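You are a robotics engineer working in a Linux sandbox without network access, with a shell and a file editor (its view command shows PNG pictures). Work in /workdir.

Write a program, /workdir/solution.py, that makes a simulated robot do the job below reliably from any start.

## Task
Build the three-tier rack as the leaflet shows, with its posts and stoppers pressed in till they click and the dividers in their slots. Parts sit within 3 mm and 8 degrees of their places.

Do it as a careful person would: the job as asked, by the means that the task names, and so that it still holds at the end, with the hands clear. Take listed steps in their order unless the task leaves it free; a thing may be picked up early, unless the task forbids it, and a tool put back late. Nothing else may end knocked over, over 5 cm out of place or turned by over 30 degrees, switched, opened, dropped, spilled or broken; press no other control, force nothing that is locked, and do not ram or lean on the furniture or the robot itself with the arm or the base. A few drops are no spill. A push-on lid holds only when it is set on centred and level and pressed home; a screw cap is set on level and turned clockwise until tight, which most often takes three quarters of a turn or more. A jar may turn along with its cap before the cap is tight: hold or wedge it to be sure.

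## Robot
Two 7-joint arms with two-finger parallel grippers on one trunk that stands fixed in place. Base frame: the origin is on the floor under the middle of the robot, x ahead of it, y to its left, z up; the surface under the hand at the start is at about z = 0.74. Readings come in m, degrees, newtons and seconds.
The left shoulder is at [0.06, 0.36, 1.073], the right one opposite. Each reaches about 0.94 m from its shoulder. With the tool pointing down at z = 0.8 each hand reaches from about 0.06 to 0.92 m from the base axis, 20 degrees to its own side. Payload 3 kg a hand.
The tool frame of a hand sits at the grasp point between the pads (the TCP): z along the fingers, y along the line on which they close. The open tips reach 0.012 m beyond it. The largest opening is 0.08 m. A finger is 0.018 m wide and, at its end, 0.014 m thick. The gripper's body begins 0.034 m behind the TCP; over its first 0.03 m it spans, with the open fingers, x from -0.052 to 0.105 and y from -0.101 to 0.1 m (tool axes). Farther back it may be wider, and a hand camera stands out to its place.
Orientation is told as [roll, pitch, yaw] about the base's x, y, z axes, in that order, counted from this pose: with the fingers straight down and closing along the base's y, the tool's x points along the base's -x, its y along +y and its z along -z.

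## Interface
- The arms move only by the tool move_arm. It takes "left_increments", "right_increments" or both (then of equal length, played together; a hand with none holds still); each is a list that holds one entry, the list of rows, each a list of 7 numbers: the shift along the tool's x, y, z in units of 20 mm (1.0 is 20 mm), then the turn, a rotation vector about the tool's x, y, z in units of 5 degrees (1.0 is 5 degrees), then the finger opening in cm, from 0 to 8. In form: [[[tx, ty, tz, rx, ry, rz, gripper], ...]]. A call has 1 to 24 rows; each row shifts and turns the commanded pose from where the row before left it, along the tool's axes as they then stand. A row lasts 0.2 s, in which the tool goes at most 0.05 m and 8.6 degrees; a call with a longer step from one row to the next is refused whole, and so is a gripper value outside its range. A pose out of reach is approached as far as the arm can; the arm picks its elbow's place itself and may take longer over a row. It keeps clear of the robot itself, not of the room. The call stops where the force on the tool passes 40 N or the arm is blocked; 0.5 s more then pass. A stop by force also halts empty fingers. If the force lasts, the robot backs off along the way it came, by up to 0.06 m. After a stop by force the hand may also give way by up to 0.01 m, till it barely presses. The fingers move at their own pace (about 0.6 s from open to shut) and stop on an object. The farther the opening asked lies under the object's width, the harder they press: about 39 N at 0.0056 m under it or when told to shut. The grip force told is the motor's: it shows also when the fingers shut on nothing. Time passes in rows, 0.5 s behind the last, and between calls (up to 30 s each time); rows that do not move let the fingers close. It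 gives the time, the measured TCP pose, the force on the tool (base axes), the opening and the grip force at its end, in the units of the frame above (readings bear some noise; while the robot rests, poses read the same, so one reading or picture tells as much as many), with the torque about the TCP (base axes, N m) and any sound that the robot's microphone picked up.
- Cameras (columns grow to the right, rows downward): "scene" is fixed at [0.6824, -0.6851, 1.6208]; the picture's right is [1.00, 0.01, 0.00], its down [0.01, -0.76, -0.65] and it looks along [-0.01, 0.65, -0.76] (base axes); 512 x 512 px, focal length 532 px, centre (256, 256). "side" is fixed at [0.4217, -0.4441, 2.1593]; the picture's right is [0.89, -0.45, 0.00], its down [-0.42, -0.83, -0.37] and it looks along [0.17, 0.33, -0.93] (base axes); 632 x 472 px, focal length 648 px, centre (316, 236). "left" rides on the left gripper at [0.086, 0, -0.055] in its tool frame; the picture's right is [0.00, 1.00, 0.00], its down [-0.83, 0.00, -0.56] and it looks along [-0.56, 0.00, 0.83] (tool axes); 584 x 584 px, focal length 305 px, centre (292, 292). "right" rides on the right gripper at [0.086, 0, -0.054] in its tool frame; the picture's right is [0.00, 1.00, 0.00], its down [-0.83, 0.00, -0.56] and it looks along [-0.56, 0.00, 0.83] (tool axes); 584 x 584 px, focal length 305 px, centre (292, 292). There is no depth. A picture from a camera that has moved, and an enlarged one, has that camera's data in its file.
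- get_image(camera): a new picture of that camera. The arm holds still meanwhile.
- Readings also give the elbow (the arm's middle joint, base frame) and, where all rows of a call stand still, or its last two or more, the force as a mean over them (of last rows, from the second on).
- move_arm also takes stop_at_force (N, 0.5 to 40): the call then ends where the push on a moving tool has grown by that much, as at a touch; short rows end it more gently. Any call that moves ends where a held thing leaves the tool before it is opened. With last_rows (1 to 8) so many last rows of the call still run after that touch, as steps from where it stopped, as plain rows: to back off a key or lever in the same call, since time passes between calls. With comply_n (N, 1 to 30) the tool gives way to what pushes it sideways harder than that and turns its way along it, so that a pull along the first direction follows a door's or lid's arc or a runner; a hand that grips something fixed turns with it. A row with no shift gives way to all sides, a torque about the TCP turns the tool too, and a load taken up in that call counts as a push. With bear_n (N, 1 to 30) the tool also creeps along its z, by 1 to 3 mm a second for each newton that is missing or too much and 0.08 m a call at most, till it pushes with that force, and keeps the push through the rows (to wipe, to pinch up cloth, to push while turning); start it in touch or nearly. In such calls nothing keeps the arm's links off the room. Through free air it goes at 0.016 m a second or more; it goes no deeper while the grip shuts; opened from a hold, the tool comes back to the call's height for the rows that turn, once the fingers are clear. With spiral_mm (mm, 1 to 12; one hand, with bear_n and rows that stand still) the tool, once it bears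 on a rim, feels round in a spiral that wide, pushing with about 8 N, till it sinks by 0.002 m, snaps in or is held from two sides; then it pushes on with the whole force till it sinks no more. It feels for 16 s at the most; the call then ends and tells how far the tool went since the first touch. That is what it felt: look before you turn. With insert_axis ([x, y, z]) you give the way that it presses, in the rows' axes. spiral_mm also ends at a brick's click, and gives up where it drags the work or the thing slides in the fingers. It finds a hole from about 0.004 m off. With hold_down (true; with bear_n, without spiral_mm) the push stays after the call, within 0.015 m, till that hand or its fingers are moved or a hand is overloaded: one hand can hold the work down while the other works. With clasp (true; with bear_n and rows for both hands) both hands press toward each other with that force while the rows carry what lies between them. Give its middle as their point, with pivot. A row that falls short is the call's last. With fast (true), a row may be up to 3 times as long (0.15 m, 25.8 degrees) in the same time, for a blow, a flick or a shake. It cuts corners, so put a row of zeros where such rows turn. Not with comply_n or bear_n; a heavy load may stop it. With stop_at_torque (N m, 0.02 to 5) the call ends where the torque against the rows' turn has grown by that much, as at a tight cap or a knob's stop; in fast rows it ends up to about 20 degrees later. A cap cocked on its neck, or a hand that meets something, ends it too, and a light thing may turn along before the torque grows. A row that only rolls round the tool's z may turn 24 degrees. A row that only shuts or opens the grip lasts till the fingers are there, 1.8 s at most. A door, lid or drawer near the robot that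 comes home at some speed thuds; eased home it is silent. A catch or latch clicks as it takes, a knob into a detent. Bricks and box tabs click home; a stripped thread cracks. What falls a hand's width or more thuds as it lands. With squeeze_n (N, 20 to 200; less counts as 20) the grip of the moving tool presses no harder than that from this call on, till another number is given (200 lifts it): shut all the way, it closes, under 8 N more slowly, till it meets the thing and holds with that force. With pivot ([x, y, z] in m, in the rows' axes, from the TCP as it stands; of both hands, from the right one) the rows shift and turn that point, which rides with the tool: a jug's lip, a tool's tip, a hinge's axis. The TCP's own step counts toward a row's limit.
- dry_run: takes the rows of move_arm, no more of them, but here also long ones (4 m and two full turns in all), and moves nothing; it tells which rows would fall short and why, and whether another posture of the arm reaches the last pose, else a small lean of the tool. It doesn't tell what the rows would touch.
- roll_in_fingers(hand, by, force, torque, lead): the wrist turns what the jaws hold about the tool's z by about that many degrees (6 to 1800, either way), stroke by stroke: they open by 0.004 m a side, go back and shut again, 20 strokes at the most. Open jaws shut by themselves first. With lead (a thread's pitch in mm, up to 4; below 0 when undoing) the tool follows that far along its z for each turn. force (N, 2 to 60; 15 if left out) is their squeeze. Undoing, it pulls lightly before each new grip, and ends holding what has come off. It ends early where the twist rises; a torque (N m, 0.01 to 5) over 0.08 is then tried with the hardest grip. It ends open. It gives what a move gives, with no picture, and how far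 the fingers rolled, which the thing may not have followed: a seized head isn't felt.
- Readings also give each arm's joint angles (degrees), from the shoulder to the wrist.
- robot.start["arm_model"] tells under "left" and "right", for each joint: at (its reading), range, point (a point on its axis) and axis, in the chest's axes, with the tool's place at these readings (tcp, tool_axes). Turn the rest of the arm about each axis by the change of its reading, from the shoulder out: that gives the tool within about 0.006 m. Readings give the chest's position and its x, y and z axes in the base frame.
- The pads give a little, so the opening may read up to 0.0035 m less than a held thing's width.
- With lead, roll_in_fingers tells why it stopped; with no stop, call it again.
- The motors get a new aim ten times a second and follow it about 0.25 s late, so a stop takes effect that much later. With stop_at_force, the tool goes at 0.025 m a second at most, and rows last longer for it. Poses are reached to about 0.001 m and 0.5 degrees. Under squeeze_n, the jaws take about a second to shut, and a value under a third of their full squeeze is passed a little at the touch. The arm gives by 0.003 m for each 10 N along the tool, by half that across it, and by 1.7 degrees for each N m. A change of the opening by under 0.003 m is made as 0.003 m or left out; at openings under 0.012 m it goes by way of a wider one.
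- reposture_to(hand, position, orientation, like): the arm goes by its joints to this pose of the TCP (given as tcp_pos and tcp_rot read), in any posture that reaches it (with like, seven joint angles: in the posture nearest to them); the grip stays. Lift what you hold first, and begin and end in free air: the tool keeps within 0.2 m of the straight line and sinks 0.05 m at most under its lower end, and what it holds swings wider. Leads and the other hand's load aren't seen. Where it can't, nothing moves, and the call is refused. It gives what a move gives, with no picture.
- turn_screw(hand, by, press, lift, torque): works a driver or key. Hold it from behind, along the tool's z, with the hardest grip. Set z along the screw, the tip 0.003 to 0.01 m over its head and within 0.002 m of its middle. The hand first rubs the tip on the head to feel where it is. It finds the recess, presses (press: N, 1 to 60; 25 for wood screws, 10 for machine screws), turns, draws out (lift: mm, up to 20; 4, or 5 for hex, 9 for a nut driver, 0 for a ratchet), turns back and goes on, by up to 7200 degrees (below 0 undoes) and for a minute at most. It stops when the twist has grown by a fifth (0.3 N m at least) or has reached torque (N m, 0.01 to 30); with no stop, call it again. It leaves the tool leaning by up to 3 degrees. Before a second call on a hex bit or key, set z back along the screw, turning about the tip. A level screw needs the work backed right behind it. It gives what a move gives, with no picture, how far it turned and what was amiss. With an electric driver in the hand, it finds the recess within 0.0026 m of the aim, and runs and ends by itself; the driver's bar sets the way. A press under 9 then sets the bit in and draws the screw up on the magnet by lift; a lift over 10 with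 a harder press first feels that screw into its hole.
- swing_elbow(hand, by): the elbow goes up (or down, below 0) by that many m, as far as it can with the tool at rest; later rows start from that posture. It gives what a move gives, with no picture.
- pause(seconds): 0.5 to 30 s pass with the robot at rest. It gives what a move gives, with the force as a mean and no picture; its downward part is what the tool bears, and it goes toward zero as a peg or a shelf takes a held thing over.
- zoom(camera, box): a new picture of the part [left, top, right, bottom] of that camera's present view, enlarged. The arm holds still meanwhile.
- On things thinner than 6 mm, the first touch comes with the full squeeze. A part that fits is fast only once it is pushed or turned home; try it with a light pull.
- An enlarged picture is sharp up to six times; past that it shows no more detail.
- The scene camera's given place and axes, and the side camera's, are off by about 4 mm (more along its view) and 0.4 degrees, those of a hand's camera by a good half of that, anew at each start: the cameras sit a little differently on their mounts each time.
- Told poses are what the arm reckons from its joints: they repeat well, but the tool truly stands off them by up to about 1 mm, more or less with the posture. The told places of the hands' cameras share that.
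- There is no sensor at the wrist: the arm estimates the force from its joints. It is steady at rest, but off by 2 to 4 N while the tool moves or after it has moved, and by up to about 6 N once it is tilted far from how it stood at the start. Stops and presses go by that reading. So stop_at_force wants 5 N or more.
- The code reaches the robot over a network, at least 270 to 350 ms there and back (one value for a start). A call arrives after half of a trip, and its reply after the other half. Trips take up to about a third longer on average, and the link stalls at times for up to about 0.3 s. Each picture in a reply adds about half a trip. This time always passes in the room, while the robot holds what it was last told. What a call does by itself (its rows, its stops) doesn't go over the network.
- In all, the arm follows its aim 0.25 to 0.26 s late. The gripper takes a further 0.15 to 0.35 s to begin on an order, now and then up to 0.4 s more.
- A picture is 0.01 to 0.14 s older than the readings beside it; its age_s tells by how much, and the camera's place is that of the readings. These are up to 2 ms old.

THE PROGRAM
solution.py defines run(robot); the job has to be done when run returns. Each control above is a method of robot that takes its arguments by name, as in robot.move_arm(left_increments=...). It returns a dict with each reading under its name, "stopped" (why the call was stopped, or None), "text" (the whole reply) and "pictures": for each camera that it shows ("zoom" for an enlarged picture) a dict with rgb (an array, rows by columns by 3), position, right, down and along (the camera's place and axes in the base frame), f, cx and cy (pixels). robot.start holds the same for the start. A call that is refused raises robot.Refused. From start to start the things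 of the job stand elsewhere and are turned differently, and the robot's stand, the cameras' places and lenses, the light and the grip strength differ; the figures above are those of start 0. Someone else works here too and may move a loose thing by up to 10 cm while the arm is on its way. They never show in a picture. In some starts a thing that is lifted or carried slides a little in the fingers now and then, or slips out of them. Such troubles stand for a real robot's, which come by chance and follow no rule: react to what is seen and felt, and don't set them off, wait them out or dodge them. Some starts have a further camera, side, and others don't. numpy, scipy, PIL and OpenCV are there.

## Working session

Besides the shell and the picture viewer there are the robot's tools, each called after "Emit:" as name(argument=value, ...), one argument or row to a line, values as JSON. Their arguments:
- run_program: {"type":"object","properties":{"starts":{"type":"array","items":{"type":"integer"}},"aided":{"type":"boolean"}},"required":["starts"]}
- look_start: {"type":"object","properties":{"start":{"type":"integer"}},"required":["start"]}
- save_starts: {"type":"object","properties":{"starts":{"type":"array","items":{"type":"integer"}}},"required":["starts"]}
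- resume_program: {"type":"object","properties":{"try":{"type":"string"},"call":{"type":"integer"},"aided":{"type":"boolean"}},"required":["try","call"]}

Start 0 reads:
t: 0.0
left_tcp_pos: [0.5563, 0.3371, 1.0778]
left_tcp_rot: [0.0, 0.0, 0.0]
left_force: [0.0, 0.0, 0.0]
left_wrist_torque: [0.0, 0.0, 0.0]
left_grip_width: 0.08
left_grasp_force: 0.1
left_joint angles: [3.6, -8.9, -0.9, 127.7, -0.1, 61.2, 2.8]
left_elbow: [0.093, 0.359, 1.398]
right_tcp_pos: [0.5095, -0.1381, 1.093]
right_tcp_rot: [0.0, 0.0, 0.0]
right_force: [0.0, 0.0, 0.0]
right_wrist_torque: [0.0, 0.0, 0.0]
right_grip_width: 0.08
right_grasp_force: 0.1
right_joint angles: [20.4, -8.9, 5.7, 125.4, 1.0, 63.4, 25.5]
right_elbow: [0.0871, -0.3411, 1.398]
chest position: [0.0002, 0.0001, 1.073]
chest axes: [[1.0, 0.0, 0.0], [0.0, 1.0, 0.0], [0.0, 0.0, 1.0]]
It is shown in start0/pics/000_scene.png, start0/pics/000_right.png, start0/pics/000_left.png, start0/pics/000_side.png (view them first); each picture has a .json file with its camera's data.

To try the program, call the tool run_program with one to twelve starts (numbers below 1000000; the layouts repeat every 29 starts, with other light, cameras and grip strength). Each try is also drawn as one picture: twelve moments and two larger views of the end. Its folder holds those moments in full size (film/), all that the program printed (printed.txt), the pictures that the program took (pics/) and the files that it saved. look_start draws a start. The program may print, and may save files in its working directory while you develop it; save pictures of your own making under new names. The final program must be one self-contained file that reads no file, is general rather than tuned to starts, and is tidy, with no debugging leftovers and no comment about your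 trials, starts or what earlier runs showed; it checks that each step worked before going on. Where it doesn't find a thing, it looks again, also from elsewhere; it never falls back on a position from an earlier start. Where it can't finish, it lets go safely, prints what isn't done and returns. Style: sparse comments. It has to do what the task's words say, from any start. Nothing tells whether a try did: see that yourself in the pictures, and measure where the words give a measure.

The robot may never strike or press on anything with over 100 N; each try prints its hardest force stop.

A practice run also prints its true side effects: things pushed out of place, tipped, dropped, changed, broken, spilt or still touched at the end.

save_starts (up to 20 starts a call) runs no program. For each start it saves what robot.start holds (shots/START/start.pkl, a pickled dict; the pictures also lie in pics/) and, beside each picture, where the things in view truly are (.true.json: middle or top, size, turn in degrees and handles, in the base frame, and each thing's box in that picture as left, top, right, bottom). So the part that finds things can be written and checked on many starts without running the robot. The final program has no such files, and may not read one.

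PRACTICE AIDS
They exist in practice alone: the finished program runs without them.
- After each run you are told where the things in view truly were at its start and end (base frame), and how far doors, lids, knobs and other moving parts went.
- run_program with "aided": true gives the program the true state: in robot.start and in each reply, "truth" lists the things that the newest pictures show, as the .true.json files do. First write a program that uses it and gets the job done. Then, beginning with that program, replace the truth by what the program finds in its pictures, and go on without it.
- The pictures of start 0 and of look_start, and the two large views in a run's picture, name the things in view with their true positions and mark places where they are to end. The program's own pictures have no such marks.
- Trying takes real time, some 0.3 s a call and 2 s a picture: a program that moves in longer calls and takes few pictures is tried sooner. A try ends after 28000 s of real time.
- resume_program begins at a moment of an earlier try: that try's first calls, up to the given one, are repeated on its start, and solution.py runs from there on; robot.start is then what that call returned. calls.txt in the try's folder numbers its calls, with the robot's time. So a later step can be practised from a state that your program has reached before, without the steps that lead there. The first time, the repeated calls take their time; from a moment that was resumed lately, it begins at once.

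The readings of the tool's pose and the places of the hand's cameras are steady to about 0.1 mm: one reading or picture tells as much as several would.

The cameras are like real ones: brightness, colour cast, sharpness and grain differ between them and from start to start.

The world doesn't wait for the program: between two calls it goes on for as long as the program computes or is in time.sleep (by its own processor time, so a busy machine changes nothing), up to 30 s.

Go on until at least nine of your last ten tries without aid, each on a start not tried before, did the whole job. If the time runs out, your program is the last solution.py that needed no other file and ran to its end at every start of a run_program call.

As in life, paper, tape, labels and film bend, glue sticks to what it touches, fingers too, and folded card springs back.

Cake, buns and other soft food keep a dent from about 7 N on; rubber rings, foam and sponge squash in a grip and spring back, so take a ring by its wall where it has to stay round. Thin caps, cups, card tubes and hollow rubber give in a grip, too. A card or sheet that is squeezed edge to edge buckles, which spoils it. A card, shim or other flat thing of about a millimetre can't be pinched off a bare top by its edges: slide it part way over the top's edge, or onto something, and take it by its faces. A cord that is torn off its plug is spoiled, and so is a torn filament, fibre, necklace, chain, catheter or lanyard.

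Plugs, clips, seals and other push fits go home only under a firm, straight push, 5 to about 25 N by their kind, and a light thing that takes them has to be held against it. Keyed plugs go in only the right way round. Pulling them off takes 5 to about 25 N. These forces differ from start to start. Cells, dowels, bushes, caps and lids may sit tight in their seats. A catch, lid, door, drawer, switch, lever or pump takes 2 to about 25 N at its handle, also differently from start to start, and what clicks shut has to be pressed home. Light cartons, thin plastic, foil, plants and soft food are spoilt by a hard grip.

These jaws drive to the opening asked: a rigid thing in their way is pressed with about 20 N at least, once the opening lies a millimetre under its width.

```bash
cd /workdir; ls -laR . | head -50; cat start0/pics/*.json | head -100; nproc; free -g; python3 -c "import numpy, scipy, cv2, PIL, sys; print(sys.version, numpy.__version__, scipy.__version__, cv2.__version__)"
```

```text
.:
total 16
drwxr-xr-x  4 agent agent 4096 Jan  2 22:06 .
drwxr-xr-x 22 root  root  4096 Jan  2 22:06 ..
drwxr-xr-x  2 agent agent 4096 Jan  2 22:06 pics
drwxr-xr-x  3 agent agent 4096 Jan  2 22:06 start0

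./pics:
total 8
drwxr-xr-x 2 agent agent 4096 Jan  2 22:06 .
drwxr-xr-x 4 agent agent 4096 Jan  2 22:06 ..

./start0:
total 12
drwxr-xr-x 3 agent agent 4096 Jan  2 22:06 .
drwxr-xr-x 4 agent agent 4096 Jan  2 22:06 ..
drwxr-xr-x 2 agent agent 4096 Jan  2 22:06 pics

./start0/pics:
total 1988
drwxr-xr-x 2 agent agent   4096 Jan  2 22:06 .
drwxr-xr-x 3 agent agent   4096 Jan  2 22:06 ..
-rw-r--r-- 1 agent agent    197 Jan  1  1970 000_left.json
-rw-r--r-- 1 agent agent 489682 Jan  1  1970 000_left.png
-rw-r--r-- 1 agent agent    196 Jan  1  1970 000_right.json
-rw-r--r-- 1 agent agent 586721 Jan  1  1970 000_right.png
-rw-r--r-- 1 agent agent    193 Jan  1  1970 000_scene.json
-rw-r--r-- 1 agent agent 458922 Jan  1  1970 000_scene.png
-rw-r--r-- 1 agent agent    199 Jan  1  1970 000_side.json
-rw-r--r-- 1 agent agent 464148 Jan  1  1970 000_side.png
{"position": [0.4696, 0.3385, 1.1341], "right": [-0.0002, 1.0, -0.0005], "down": [0.8277, 0.0005, 0.5612], "along": [0.5612, -0.0002, -0.8277], "f": 305.4, "cx": 292.0, "cy": 292.0, "age_s": 0.117}{"position": [0.4235, -0.1379, 1.148], "right": [0.0009, 1.0, -0.0006], "down": [0.8278, -0.0005, 0.5612], "along": [0.5612, -0.001, -0.8278], "f": 305.4, "cx": 292.0, "cy": 292.0, "age_s": 0.102}{"position": [0.6824, -0.6851, 1.6208], "right": [1.0, 0.0082, 0.0], "down": [0.0062, -0.761, -0.6487], "along": [-0.0053, 0.6487, -0.761], "f": 532.4, "cx": 256.0, "cy": 256.0, "age_s": 0.105}{"position": [0.4217, -0.4441, 2.1593], "right": [0.8912, -0.4535, 0.0], "down": [-0.4221, -0.8295, -0.3657], "along": [0.1659, 0.3259, -0.9307], "f": 648.4, "cx": 316.0, "cy": 236.0, "age_s": 0.128}2
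               total        used        free      shared  buff/cache   available
Mem:               3           0           3           0           0           3
Swap:              0           0           0
3.13.15 (main, Aug  5 2026, 12:25:43) [GCC 15.3.0] 2.3.5 1.16.1 4.12.0
```

View /workdir/start0/pics/000_scene.png

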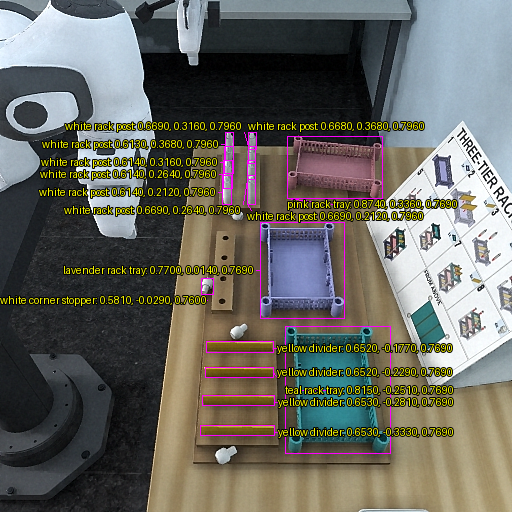

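View /workdir/start0/pics/000_right.png

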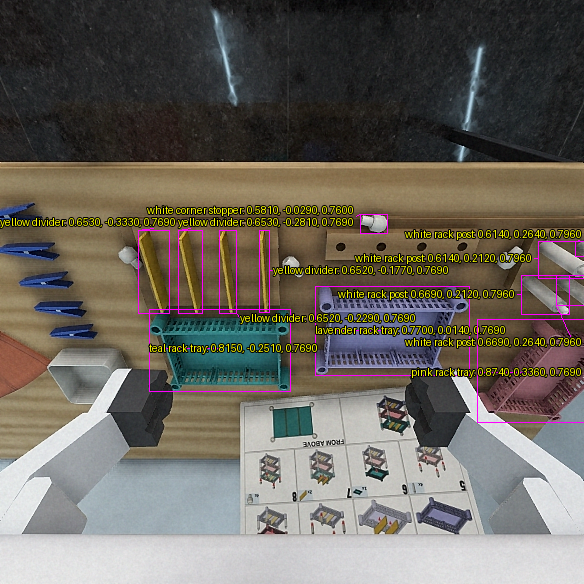

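View /workdir/start0/pics/000_left.png

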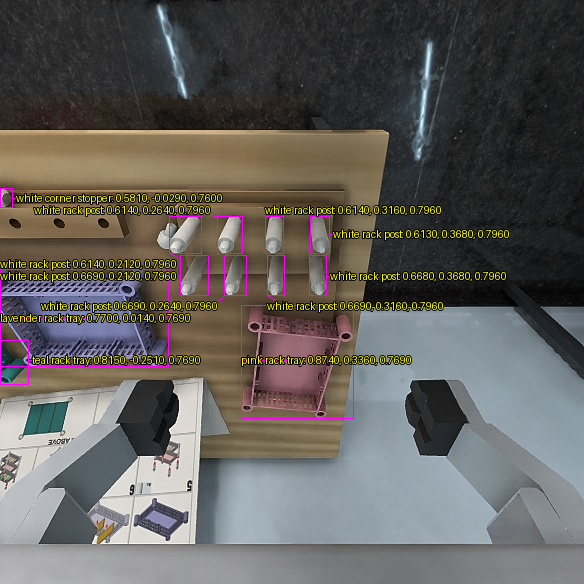

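View /workdir/start0/pics/000_side.png

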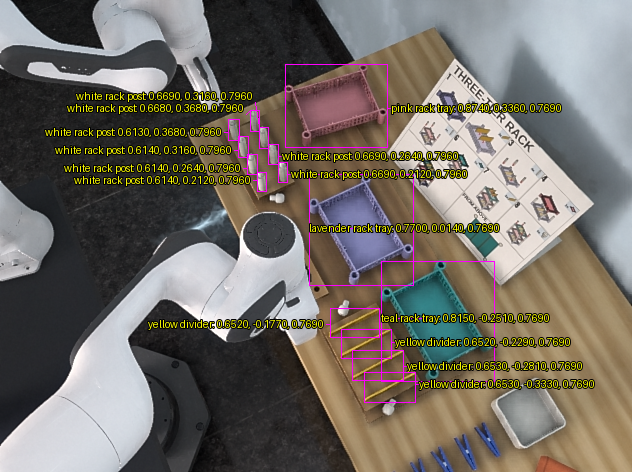

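Emit:
save_starts(
  starts=[0,1,2,3,4,5,6,7,8,9,10,11,12,13,14],
)

```text
shots/0: start.pkl, pics/000_scene.true.json, pics/000_right.true.json, pics/000_left.true.json, pics/000_side.true.json
shots/1: start.pkl, pics/000_scene.true.json, pics/000_right.true.json, pics/000_left.true.json, pics/000_side.true.json
shots/2: start.pkl, pics/000_scene.true.json, pics/000_right.true.json, pics/000_left.true.json, pics/000_side.true.json
shots/3: start.pkl, pics/000_scene.true.json, pics/000_right.true.json, pics/000_left.true.json, pics/000_side.true.json
shots/4: start.pkl, pics/000_scene.true.json, pics/000_right.true.json, pics/000_left.true.json, pics/000_side.true.json
shots/5: start.pkl, pics/000_scene.true.json, pics/000_right.true.json, pics/000_left.true.json, pics/000_side.true.json
shots/6: start.pkl, pics/000_scene.true.json, pics/000_right.true.json, pics/000_left.true.json, pics/000_side.true.json
shots/7: start.pkl, pics/000_scene.true.json, pics/000_right.true.json, pics/000_left.true.json, pics/000_side.true.json
shots/8: start.pkl, pics/000_scene.true.json, pics/000_right.true.json, pics/000_left.true.json, pics/000_side.true.json
shots/9: start.pkl, pics/000_scene.true.json, pics/000_right.true.json, pics/000_left.true.json, pics/000_side.true.json
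shots/10: start.pkl, pics/000_scene.true.json, pics/000_right.true.json, pics/000_left.true.json, pics/000_side.true.json
shots/11: start.pkl, pics/000_scene.true.json, pics/000_right.true.json, pics/000_left.true.json, pics/000_side.true.json
shots/12: start.pkl, pics/000_scene.true.json, pics/000_right.true.json, pics/000_left.true.json, pics/000_side.true.json
shots/13: start.pkl, pics/000_scene.true.json, pics/000_right.true.json, pics/000_left.true.json, pics/000_side.true.json
shots/14: start.pkl, pics/000_scene.true.json, pics/000_right.true.json, pics/000_left.true.json, pics/000_side.true.json
```

```bash
cd /workdir; ls -R shots/0; cat shots/0/pics/000_scene.true.json; echo; python3 -c "
import pickle
d=pickle.load(open('shots/0/start.pkl','rb'))
for k,v in d.items():
    if k=='pictures':
        for c,p in v.items(): print(c,{a:(b if a!='rgb' else b.shape) for a,b in p.items()})
    else: print(k,v)
"
```

```text
shots/0:
pics
start.pkl

shots/0/pics:
000_left.json
000_left.png
000_left.true.json
000_right.json
000_right.png
000_right.true.json
000_scene.json
000_scene.png
000_scene.true.json
000_side.json
000_side.png
000_side.true.json
{"time_s": 0.0, "things": [{"name": "lavender rack tray", "centre": [0.77, 0.014, 0.769], "size": [0.219, 0.159, 0.04], "yaw": -90.0, "tilt": 0, "foot_top_z": [0.749, 0.789], "box": [260, 222, 344, 318]}, {"name": "pink rack tray", "centre": [0.874, 0.336, 0.769], "size": [0.219, 0.159, 0.04], "yaw": 172.0, "tilt": 0, "foot_top_z": [0.749, 0.789], "box": [287, 136, 382, 198]}, {"name": "teal rack tray", "centre": [0.815, -0.251, 0.769], "size": [0.219, 0.159, 0.04], "yaw": -90.0, "tilt": 0, "foot_top_z": [0.749, 0.789], "box": [285, 326, 390, 453]}, {"name": "yellow divider", "centre": [0.652, -0.177, 0.769], "size": [0.004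, 0.119, 0.04], "yaw": -90.0, "tilt": 0, "foot_top_z": [0.749, 0.789], "box": [206, 341, 273, 352]}, {"name": "yellow divider", "centre": [0.652, -0.229, 0.769], "size": [0.004, 0.119, 0.04], "yaw": -90.0, "tilt": 0, "foot_top_z": [0.749, 0.789], "box": [205, 367, 273, 377]}, {"name": "yellow divider", "centre": [0.653, -0.281, 0.769], "size": [0.004, 0.119, 0.04], "yaw": -90.0, "tilt": 0, "foot_top_z": [0.749, 0.789], "box": [202, 395, 274, 405]}, {"name": "yellow divider", "centre": [0.653, -0.333, 0.769], "size": [0.004, 0.119, 0.04], "yaw": -90.0, "tilt": 0, "foot_top_z": [0.749, 0.789], "box": [200, 425, 274, 435]}, {"name": "white rack post", "centre": [0.613, 0.368, 0.796], "size": [0.018, 0.018, 0.091], "yaw": -180.0, "tilt": 0, "foot_top_z": [0.751, 0.842], "box": [225, 132, 233, 160]}, {"name": "white rack post", "centre": [0.614, 0.316, 0.796], "size": [0.018, 0.018, 0.091], "yaw": -180.0, "tilt": 0, "foot_top_z": [0.751, 0.842], "box": [224, 146, 233, 173]}, {"name": "white rack post", "centre": [0.614, 0.264, 0.796], "size": [0.018, 0.018, 0.091], "yaw": -180.0, "tilt": 0, "foot_top_z": [0.751, 0.842], "box": [223, 160, 232, 188]}, {"name": "white rack post", "centre": [0.614, 0.212, 0.796], "size": [0.018, 0.018, 0.091], "yaw": -180.0, "tilt": 0, "foot_top_z": [0.751, 0.842], "box": [222, 175, 231, 204]}, {"name": "white rack post", "centre": [0.668, 0.368, 0.796], "size": [0.018, 0.018, 0.091], "yaw": -180.0, "tilt": 0, "foot_top_z": [0.751, 0.842], "box": [248, 132, 256, 149]}, {"name": "white rack post", "centre": [0.669, 0.316, 0.796], "size": [0.018, 0.018, 0.091], "yaw": -180.0, "tilt": 0, "foot_top_z": [0.751, 0.842], "box": [248, 146, 255, 163]}, {"name": "white rack post", "centre": [0.669, 0.264, 0.796], "size": [0.018, 0.018, 0.091], "yaw": -180.0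, "tilt": 0, "foot_top_z": [0.751, 0.842], "box": [247, 160, 255, 179]}, {"name": "white rack post", "centre": [0.669, 0.212, 0.796], "size": [0.018, 0.018, 0.091], "yaw": -180.0, "tilt": 0, "foot_top_z": [0.751, 0.842], "box": [247, 175, 255, 204]}, {"name": "white corner stopper", "centre": [0.581, -0.029, 0.76], "size": [0.022, 0.022, 0.033], "yaw": -13.0, "tilt": 90, "foot_top_z": [0.747, 0.773], "box": [201, 278, 213, 294]}]}
stopped None
text t: 0.0
left_tcp_pos: [0.5563, 0.3371, 1.0778]
left_tcp_rot: [0.0, 0.0, 0.0]
left_force: [0.0, 0.0, 0.0]
left_wrist_torque: [0.0, 0.0, 0.0]
left_grip_width: 0.08
left_grasp_force: 0.1
left_joint angles: [3.6, -8.9, -0.9, 127.7, -0.1, 61.2, 2.8]
left_elbow: [0.093, 0.359, 1.398]
right_tcp_pos: [0.5095, -0.1381, 1.093]
right_tcp_rot: [0.0, 0.0, 0.0]
right_force: [0.0, 0.0, 0.0]
right_wrist_torque: [0.0, 0.0, 0.0]
right_grip_width: 0.08
right_grasp_force: 0.1
right_joint angles: [20.4, -8.9, 5.7, 125.4, 1.0, 63.4, 25.5]
right_elbow: [0.0871, -0.3411, 1.398]
chest position: [0.0002, 0.0001, 1.073]
chest axes: [[1.0, 0.0, 0.0], [0.0, 1.0, 0.0], [0.0, 0.0, 1.0]]
t 0.0
left_tcp_pos [0.5563, 0.3371, 1.0778]
left_tcp_rot [0.0, 0.0, 0.0]
left_force [0.0, 0.0, 0.0]
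left_wrist_torque [0.0, 0.0, 0.0]
left_grip_width 0.08
left_grasp_force 0.1
left_joint angles [3.6, -8.9, -0.9, 127.7, -0.1, 61.2, 2.8]
left_elbow [0.093, 0.359, 1.398]
right_tcp_pos [0.5095, -0.1381, 1.093]
right_tcp_rot [0.0, 0.0, 0.0]
right_force [0.0, 0.0, 0.0]
right_wrist_torque [0.0, 0.0, 0.0]
right_grip_width 0.08
right_grasp_force 0.1
right_joint angles [20.4, -8.9, 5.7, 125.4, 1.0, 63.4, 25.5]
right_elbow [0.0871, -0.3411, 1.398]
chest position [0.0002, 0.0001, 1.073]
chest axes [[1.0, 0.0, 0.0], [0.0, 1.0, 0.0], [0.0, 0.0, 1.0]]
scene {'position': array([ 0.6824, -0.6851,  1.6208]), 'right': array([1.    , 0.0082, 0.    ]), 'down': array([ 0.0062, -0.761 , -0.6487]), 'along': array([-0.0053,  0.6487, -0.761 ]), 'f': 532.4, 'cx': 256.0, 'cy': 256.0, 'age_s': 0.105, 'rgb': (512, 512, 3)}
right {'position': array([ 0.4235, -0.1379,  1.148 ]), 'right': array([ 9.e-04,  1.e+00, -6.e-04]), 'down': array([ 8.278e-01, -5.000e-04,  5.612e-01]), 'along': array([ 0.5612, -0.001 , -0.8278]), 'f': 305.4, 'cx': 292.0, 'cy': 292.0, 'age_s': 0.102, 'rgb': (584, 584, 3)}
left {'position': array([0.4696, 0.3385, 1.1341]), 'right': array([-2.e-04,  1.e+00, -5.e-04]), 'down': array([8.277e-01, 5.000e-04, 5.612e-01]), 'along': array([ 5.612e-01, -2.000e-04, -8.277e-01]), 'f': 305.4, 'cx': 292.0, 'cy': 292.0, 'age_s': 0.117, 'rgb': (584, 584, 3)}
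side {'position': array([ 0.4217, -0.4441,  2.1593]), 'right': array([ 0.8912, -0.4535,  0.    ]), 'down': array([-0.4221, -0.8295, -0.3657]), 'along': array([ 0.1659,  0.3259, -0.9307]), 'f': 648.4, 'cx': 316.0, 'cy': 236.0, 'age_s': 0.128, 'rgb': (472, 632, 3)}
arm_model {'left': {'at': [3.57, -8.89, -0.89, 127.74, -0.14, 61.17, 2.8], 'range': [[-164.0, 164.0], [-99.0, 99.0], [-164.0, 164.0], [6.0, 174.0], [-164.0, 164.0], [-33.0, 179.0], [-209.0, 119.0]], 'point': [[0.06, 0.36, 0.0], [0.06, 0.36, 0.0], [0.0113, 0.363, 0.3122], [0.0927, 0.3592, 0.325], [0.4684, 0.3413, 0.212], [0.4684, 0.3413, 0.212], [0.5563, 0.3371, 0.1049]], 'axis': [[0.0, 0.0, -1.0], [0.0623, 0.9981, 0.0], [0.1542, -0.0096, -0.988], [0.0469, 0.9989, -0.0024], [-0.8749, 0.0423, 0.4825], [0.0481, 0.9988, -0.0002], [0.0003, 0.0002, 1.0]], 'slides': [False, False, False, False, False, False, False], 'tcp': [0.5562, 0.337, 0.0049], 'tool_axes': [[-1.0, -0.0007, 0.0003], [-0.0007, 1.0, -0.0002], [-0.0003, -0.0002, -1.0]]}, 'right': {'at': [20.37, -8.9, 5.66, 125.42, 0.97, 63.45, 25.54], 'range': [[-164.0, 164.0], [-99.0, 99.0], [-164.0, 164.0], [6.0, 174.0], [-164.0, 164.0], [-33.0, 179.0], [-209.0, 119.0]], 'point': [[0.06, -0.36, 0.0], [0.06, -0.36, 0.0], [0.0141, -0.377, 0.3122], [0.0873, -0.3412, 0.3249], [0.43, -0.176, 0.227], [0.43, -0.176, 0.227], [0.5094, -0.138, 0.12]], 'axis': [[0.0, 0.0, 1.0], [-0.3481, 0.9375, 0.0], [-0.1451, -0.0539, 0.9879], [-0.4378, 0.8989, -0.0153], [0.8071, 0.3855, -0.4471], [-0.431, 0.9023, -0.0001], [-0.0001, -0.0001, -1.0]], 'slides': [False, False, False, False, False, False, False], 'tcp': [0.5094, -0.1381, 0.02], 'tool_axes': [[-1.0, 0.0002, 0.0001], [0.0002, 1.0, -0.0001], [-0.0001, -0.0001, -1.0]]}}
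```

```bash
cd /workdir; python3 -c "
from PIL import Image
import os
W=Image.new('RGB',(512*4,512*2))
for k in range(2):
  for i in range(8):
    s=k*8+i
    if s<15: W.paste(Image.open(f'shots/{s}/pics/000_scene.png').resize((512,512)),((i%4)*512,(i//4)*512))
  W.save(f'pics/m_scene{k}.png')
for s in range(15): print(s,[ (f,Image.open(f'shots/{s}/pics/'+f).size) for f in os.listdir(f'shots/{s}/pics') if f.endswith('png')])
"
```

```text
0 [('000_scene.png', (512, 512)), ('000_left.png', (584, 584)), ('000_right.png', (584, 584)), ('000_side.png', (632, 472))]
1 [('000_scene.png', (512, 512)), ('000_left.png', (584, 584)), ('000_right.png', (584, 584)), ('000_side.png', (632, 472))]
2 [('000_scene.png', (512, 512)), ('000_left.png', (584, 584)), ('000_right.png', (584, 584)), ('000_side.png', (632, 472))]
3 [('000_scene.png', (512, 512)), ('000_left.png', (584, 584)), ('000_right.png', (584, 584)), ('000_side.png', (632, 472))]
4 [('000_scene.png', (512, 512)), ('000_left.png', (584, 584)), ('000_right.png', (584, 584)), ('000_side.png', (632, 472))]
5 [('000_scene.png', (512, 512)), ('000_left.png', (584, 584)), ('000_right.png', (584, 584)), ('000_side.png', (632, 472))]
6 [('000_scene.png', (512, 512)), ('000_left.png', (584, 584)), ('000_right.png', (584, 584)), ('000_side.png', (632, 472))]
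7 [('000_scene.png', (512, 512)), ('000_left.png', (584, 584)), ('000_right.png', (584, 584)), ('000_side.png', (632, 472))]
8 [('000_scene.png', (512, 512)), ('000_left.png', (584, 584)), ('000_right.png', (584, 584)), ('000_side.png', (632, 472))]
9 [('000_scene.png', (512, 512)), ('000_left.png', (584, 584)), ('000_right.png', (584, 584)), ('000_side.png', (632, 472))]
10 [('000_scene.png', (512, 512)), ('000_left.png', (584, 584)), ('000_right.png', (584, 584)), ('000_side.png', (632, 472))]
11 [('000_scene.png', (512, 512)), ('000_left.png', (584, 584)), ('000_right.png', (584, 584)), ('000_side.png', (632, 472))]
12 [('000_scene.png', (512, 512)), ('000_left.png', (584, 584)), ('000_right.png', (584, 584)), ('000_side.png', (632, 472))]
13 [('000_scene.png', (512, 512)), ('000_left.png', (584, 584)), ('000_right.png', (584, 584)), ('000_side.png', (632, 472))]
14 [('000_scene.png', (512, 512)), ('000_left.png', (584, 584)), ('000_right.png', (584, 584)), ('000_side.png', (632, 472))]
```

View /workdir/pics/m_scene0.png

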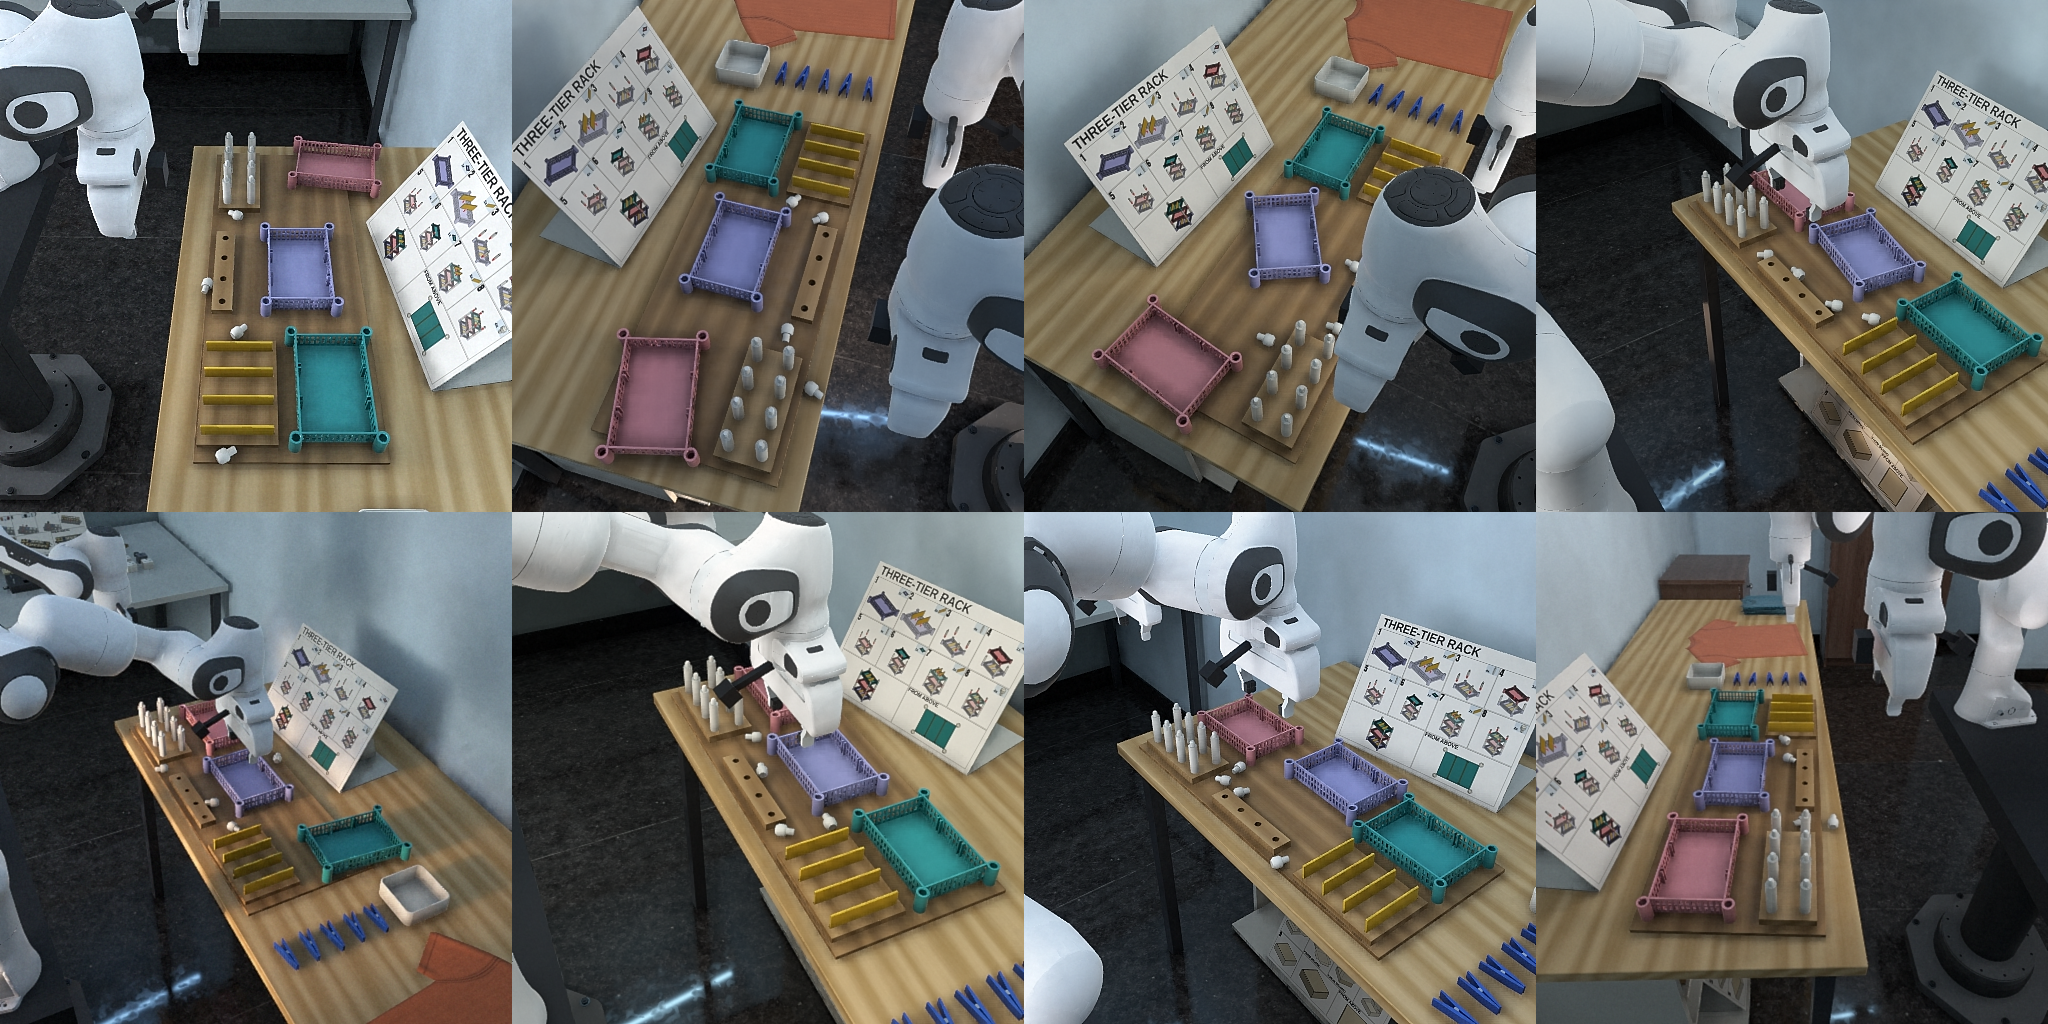

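View /workdir/pics/m_scene1.png

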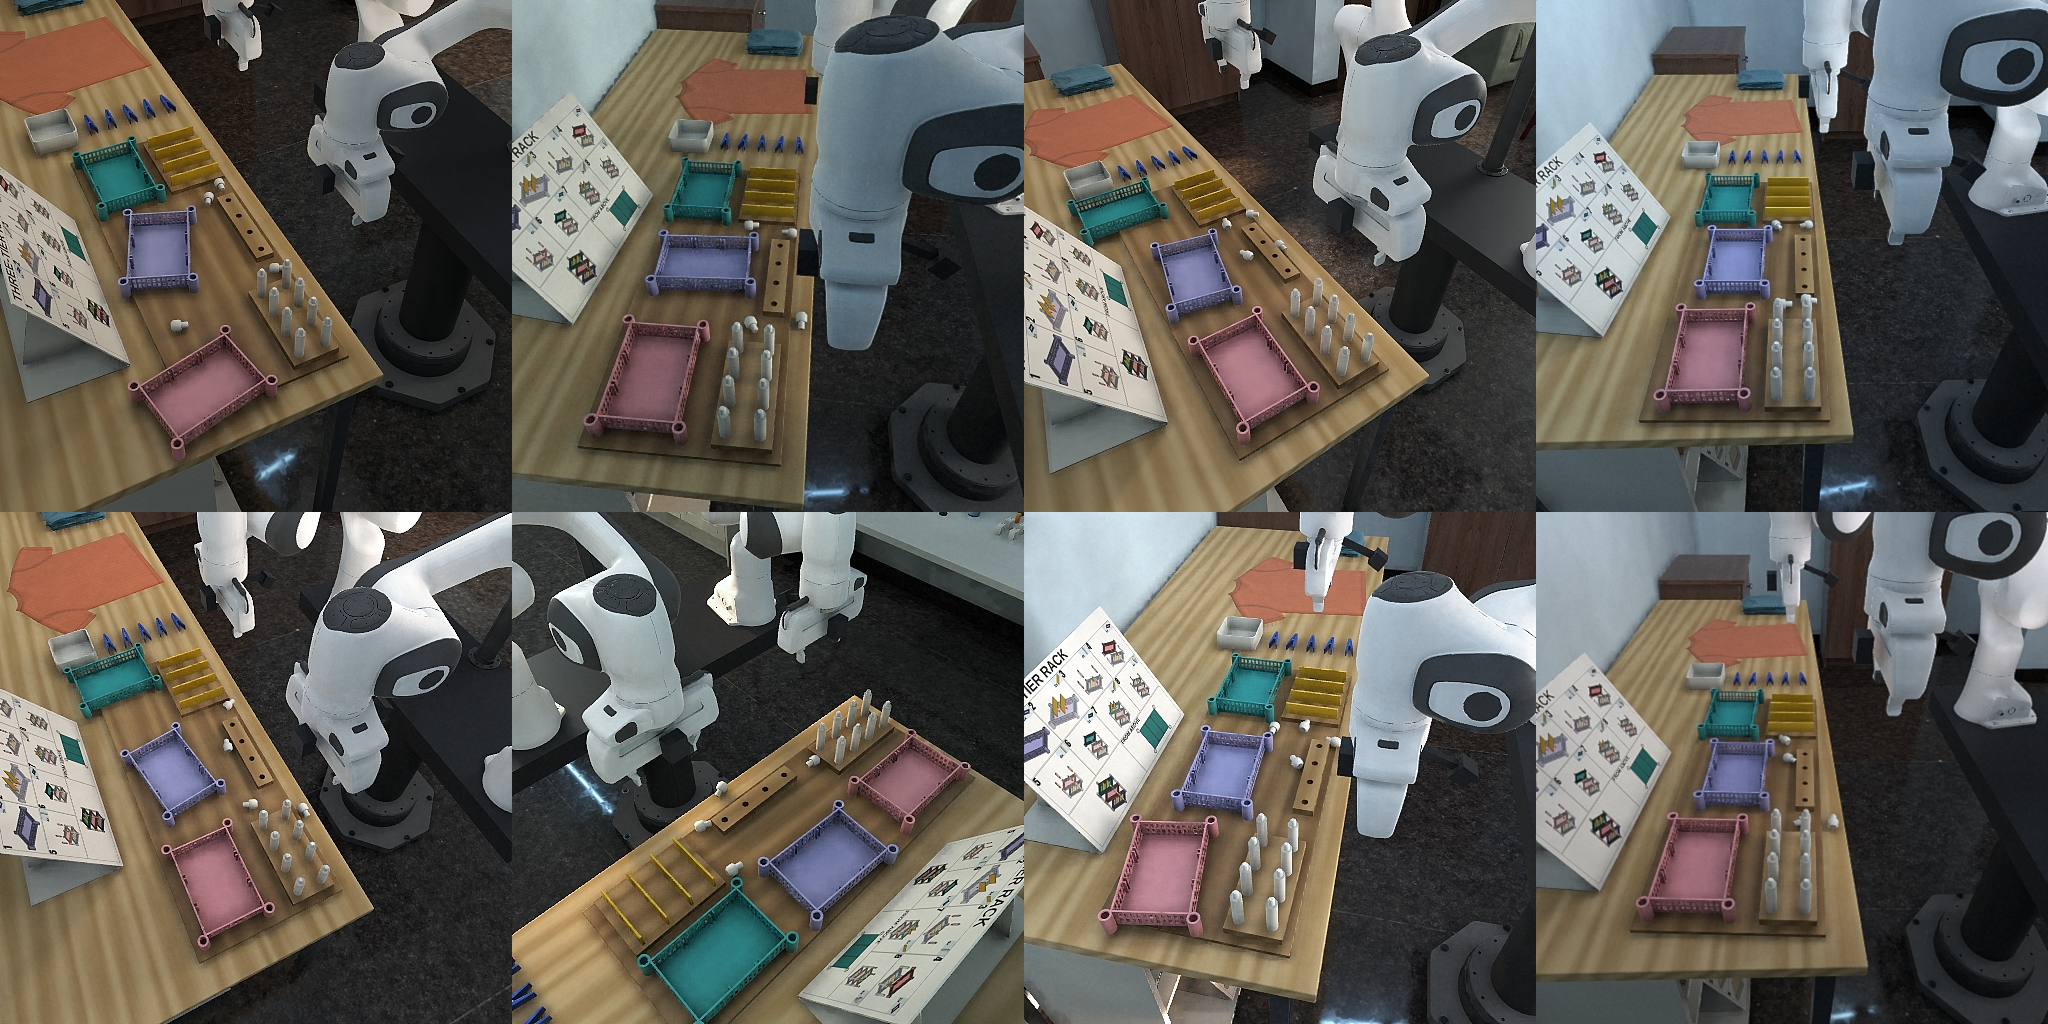

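Emit:
save_starts(
  starts=[15,16,17,18,19,20,21,22,23,24,25,26,27,28],
)

```text
shots/15: start.pkl, pics/000_scene.true.json, pics/000_right.true.json, pics/000_left.true.json, pics/000_side.true.json
shots/16: start.pkl, pics/000_scene.true.json, pics/000_right.true.json, pics/000_left.true.json, pics/000_side.true.json
shots/17: start.pkl, pics/000_scene.true.json, pics/000_right.true.json, pics/000_left.true.json, pics/000_side.true.json
shots/18: start.pkl, pics/000_scene.true.json, pics/000_right.true.json, pics/000_left.true.json, pics/000_side.true.json
shots/19: start.pkl, pics/000_scene.true.json, pics/000_right.true.json, pics/000_left.true.json, pics/000_side.true.json
shots/20: start.pkl, pics/000_scene.true.json, pics/000_right.true.json, pics/000_left.true.json, pics/000_side.true.json
shots/21: start.pkl, pics/000_scene.true.json, pics/000_right.true.json, pics/000_left.true.json, pics/000_side.true.json
shots/22: start.pkl, pics/000_scene.true.json, pics/000_right.true.json, pics/000_left.true.json, pics/000_side.true.json
shots/23: start.pkl, pics/000_scene.true.json, pics/000_right.true.json, pics/000_left.true.json, pics/000_side.true.json
shots/24: start.pkl, pics/000_scene.true.json, pics/000_right.true.json, pics/000_left.true.json, pics/000_side.true.json
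shots/25: start.pkl, pics/000_scene.true.json, pics/000_right.true.json, pics/000_left.true.json, pics/000_side.true.json
shots/26: start.pkl, pics/000_scene.true.json, pics/000_right.true.json, pics/000_left.true.json, pics/000_side.true.json
shots/27: start.pkl, pics/000_scene.true.json, pics/000_right.true.json, pics/000_left.true.json, pics/000_side.true.json
shots/28: start.pkl, pics/000_scene.true.json, pics/000_right.true.json, pics/000_left.true.json, pics/000_side.true.json
```

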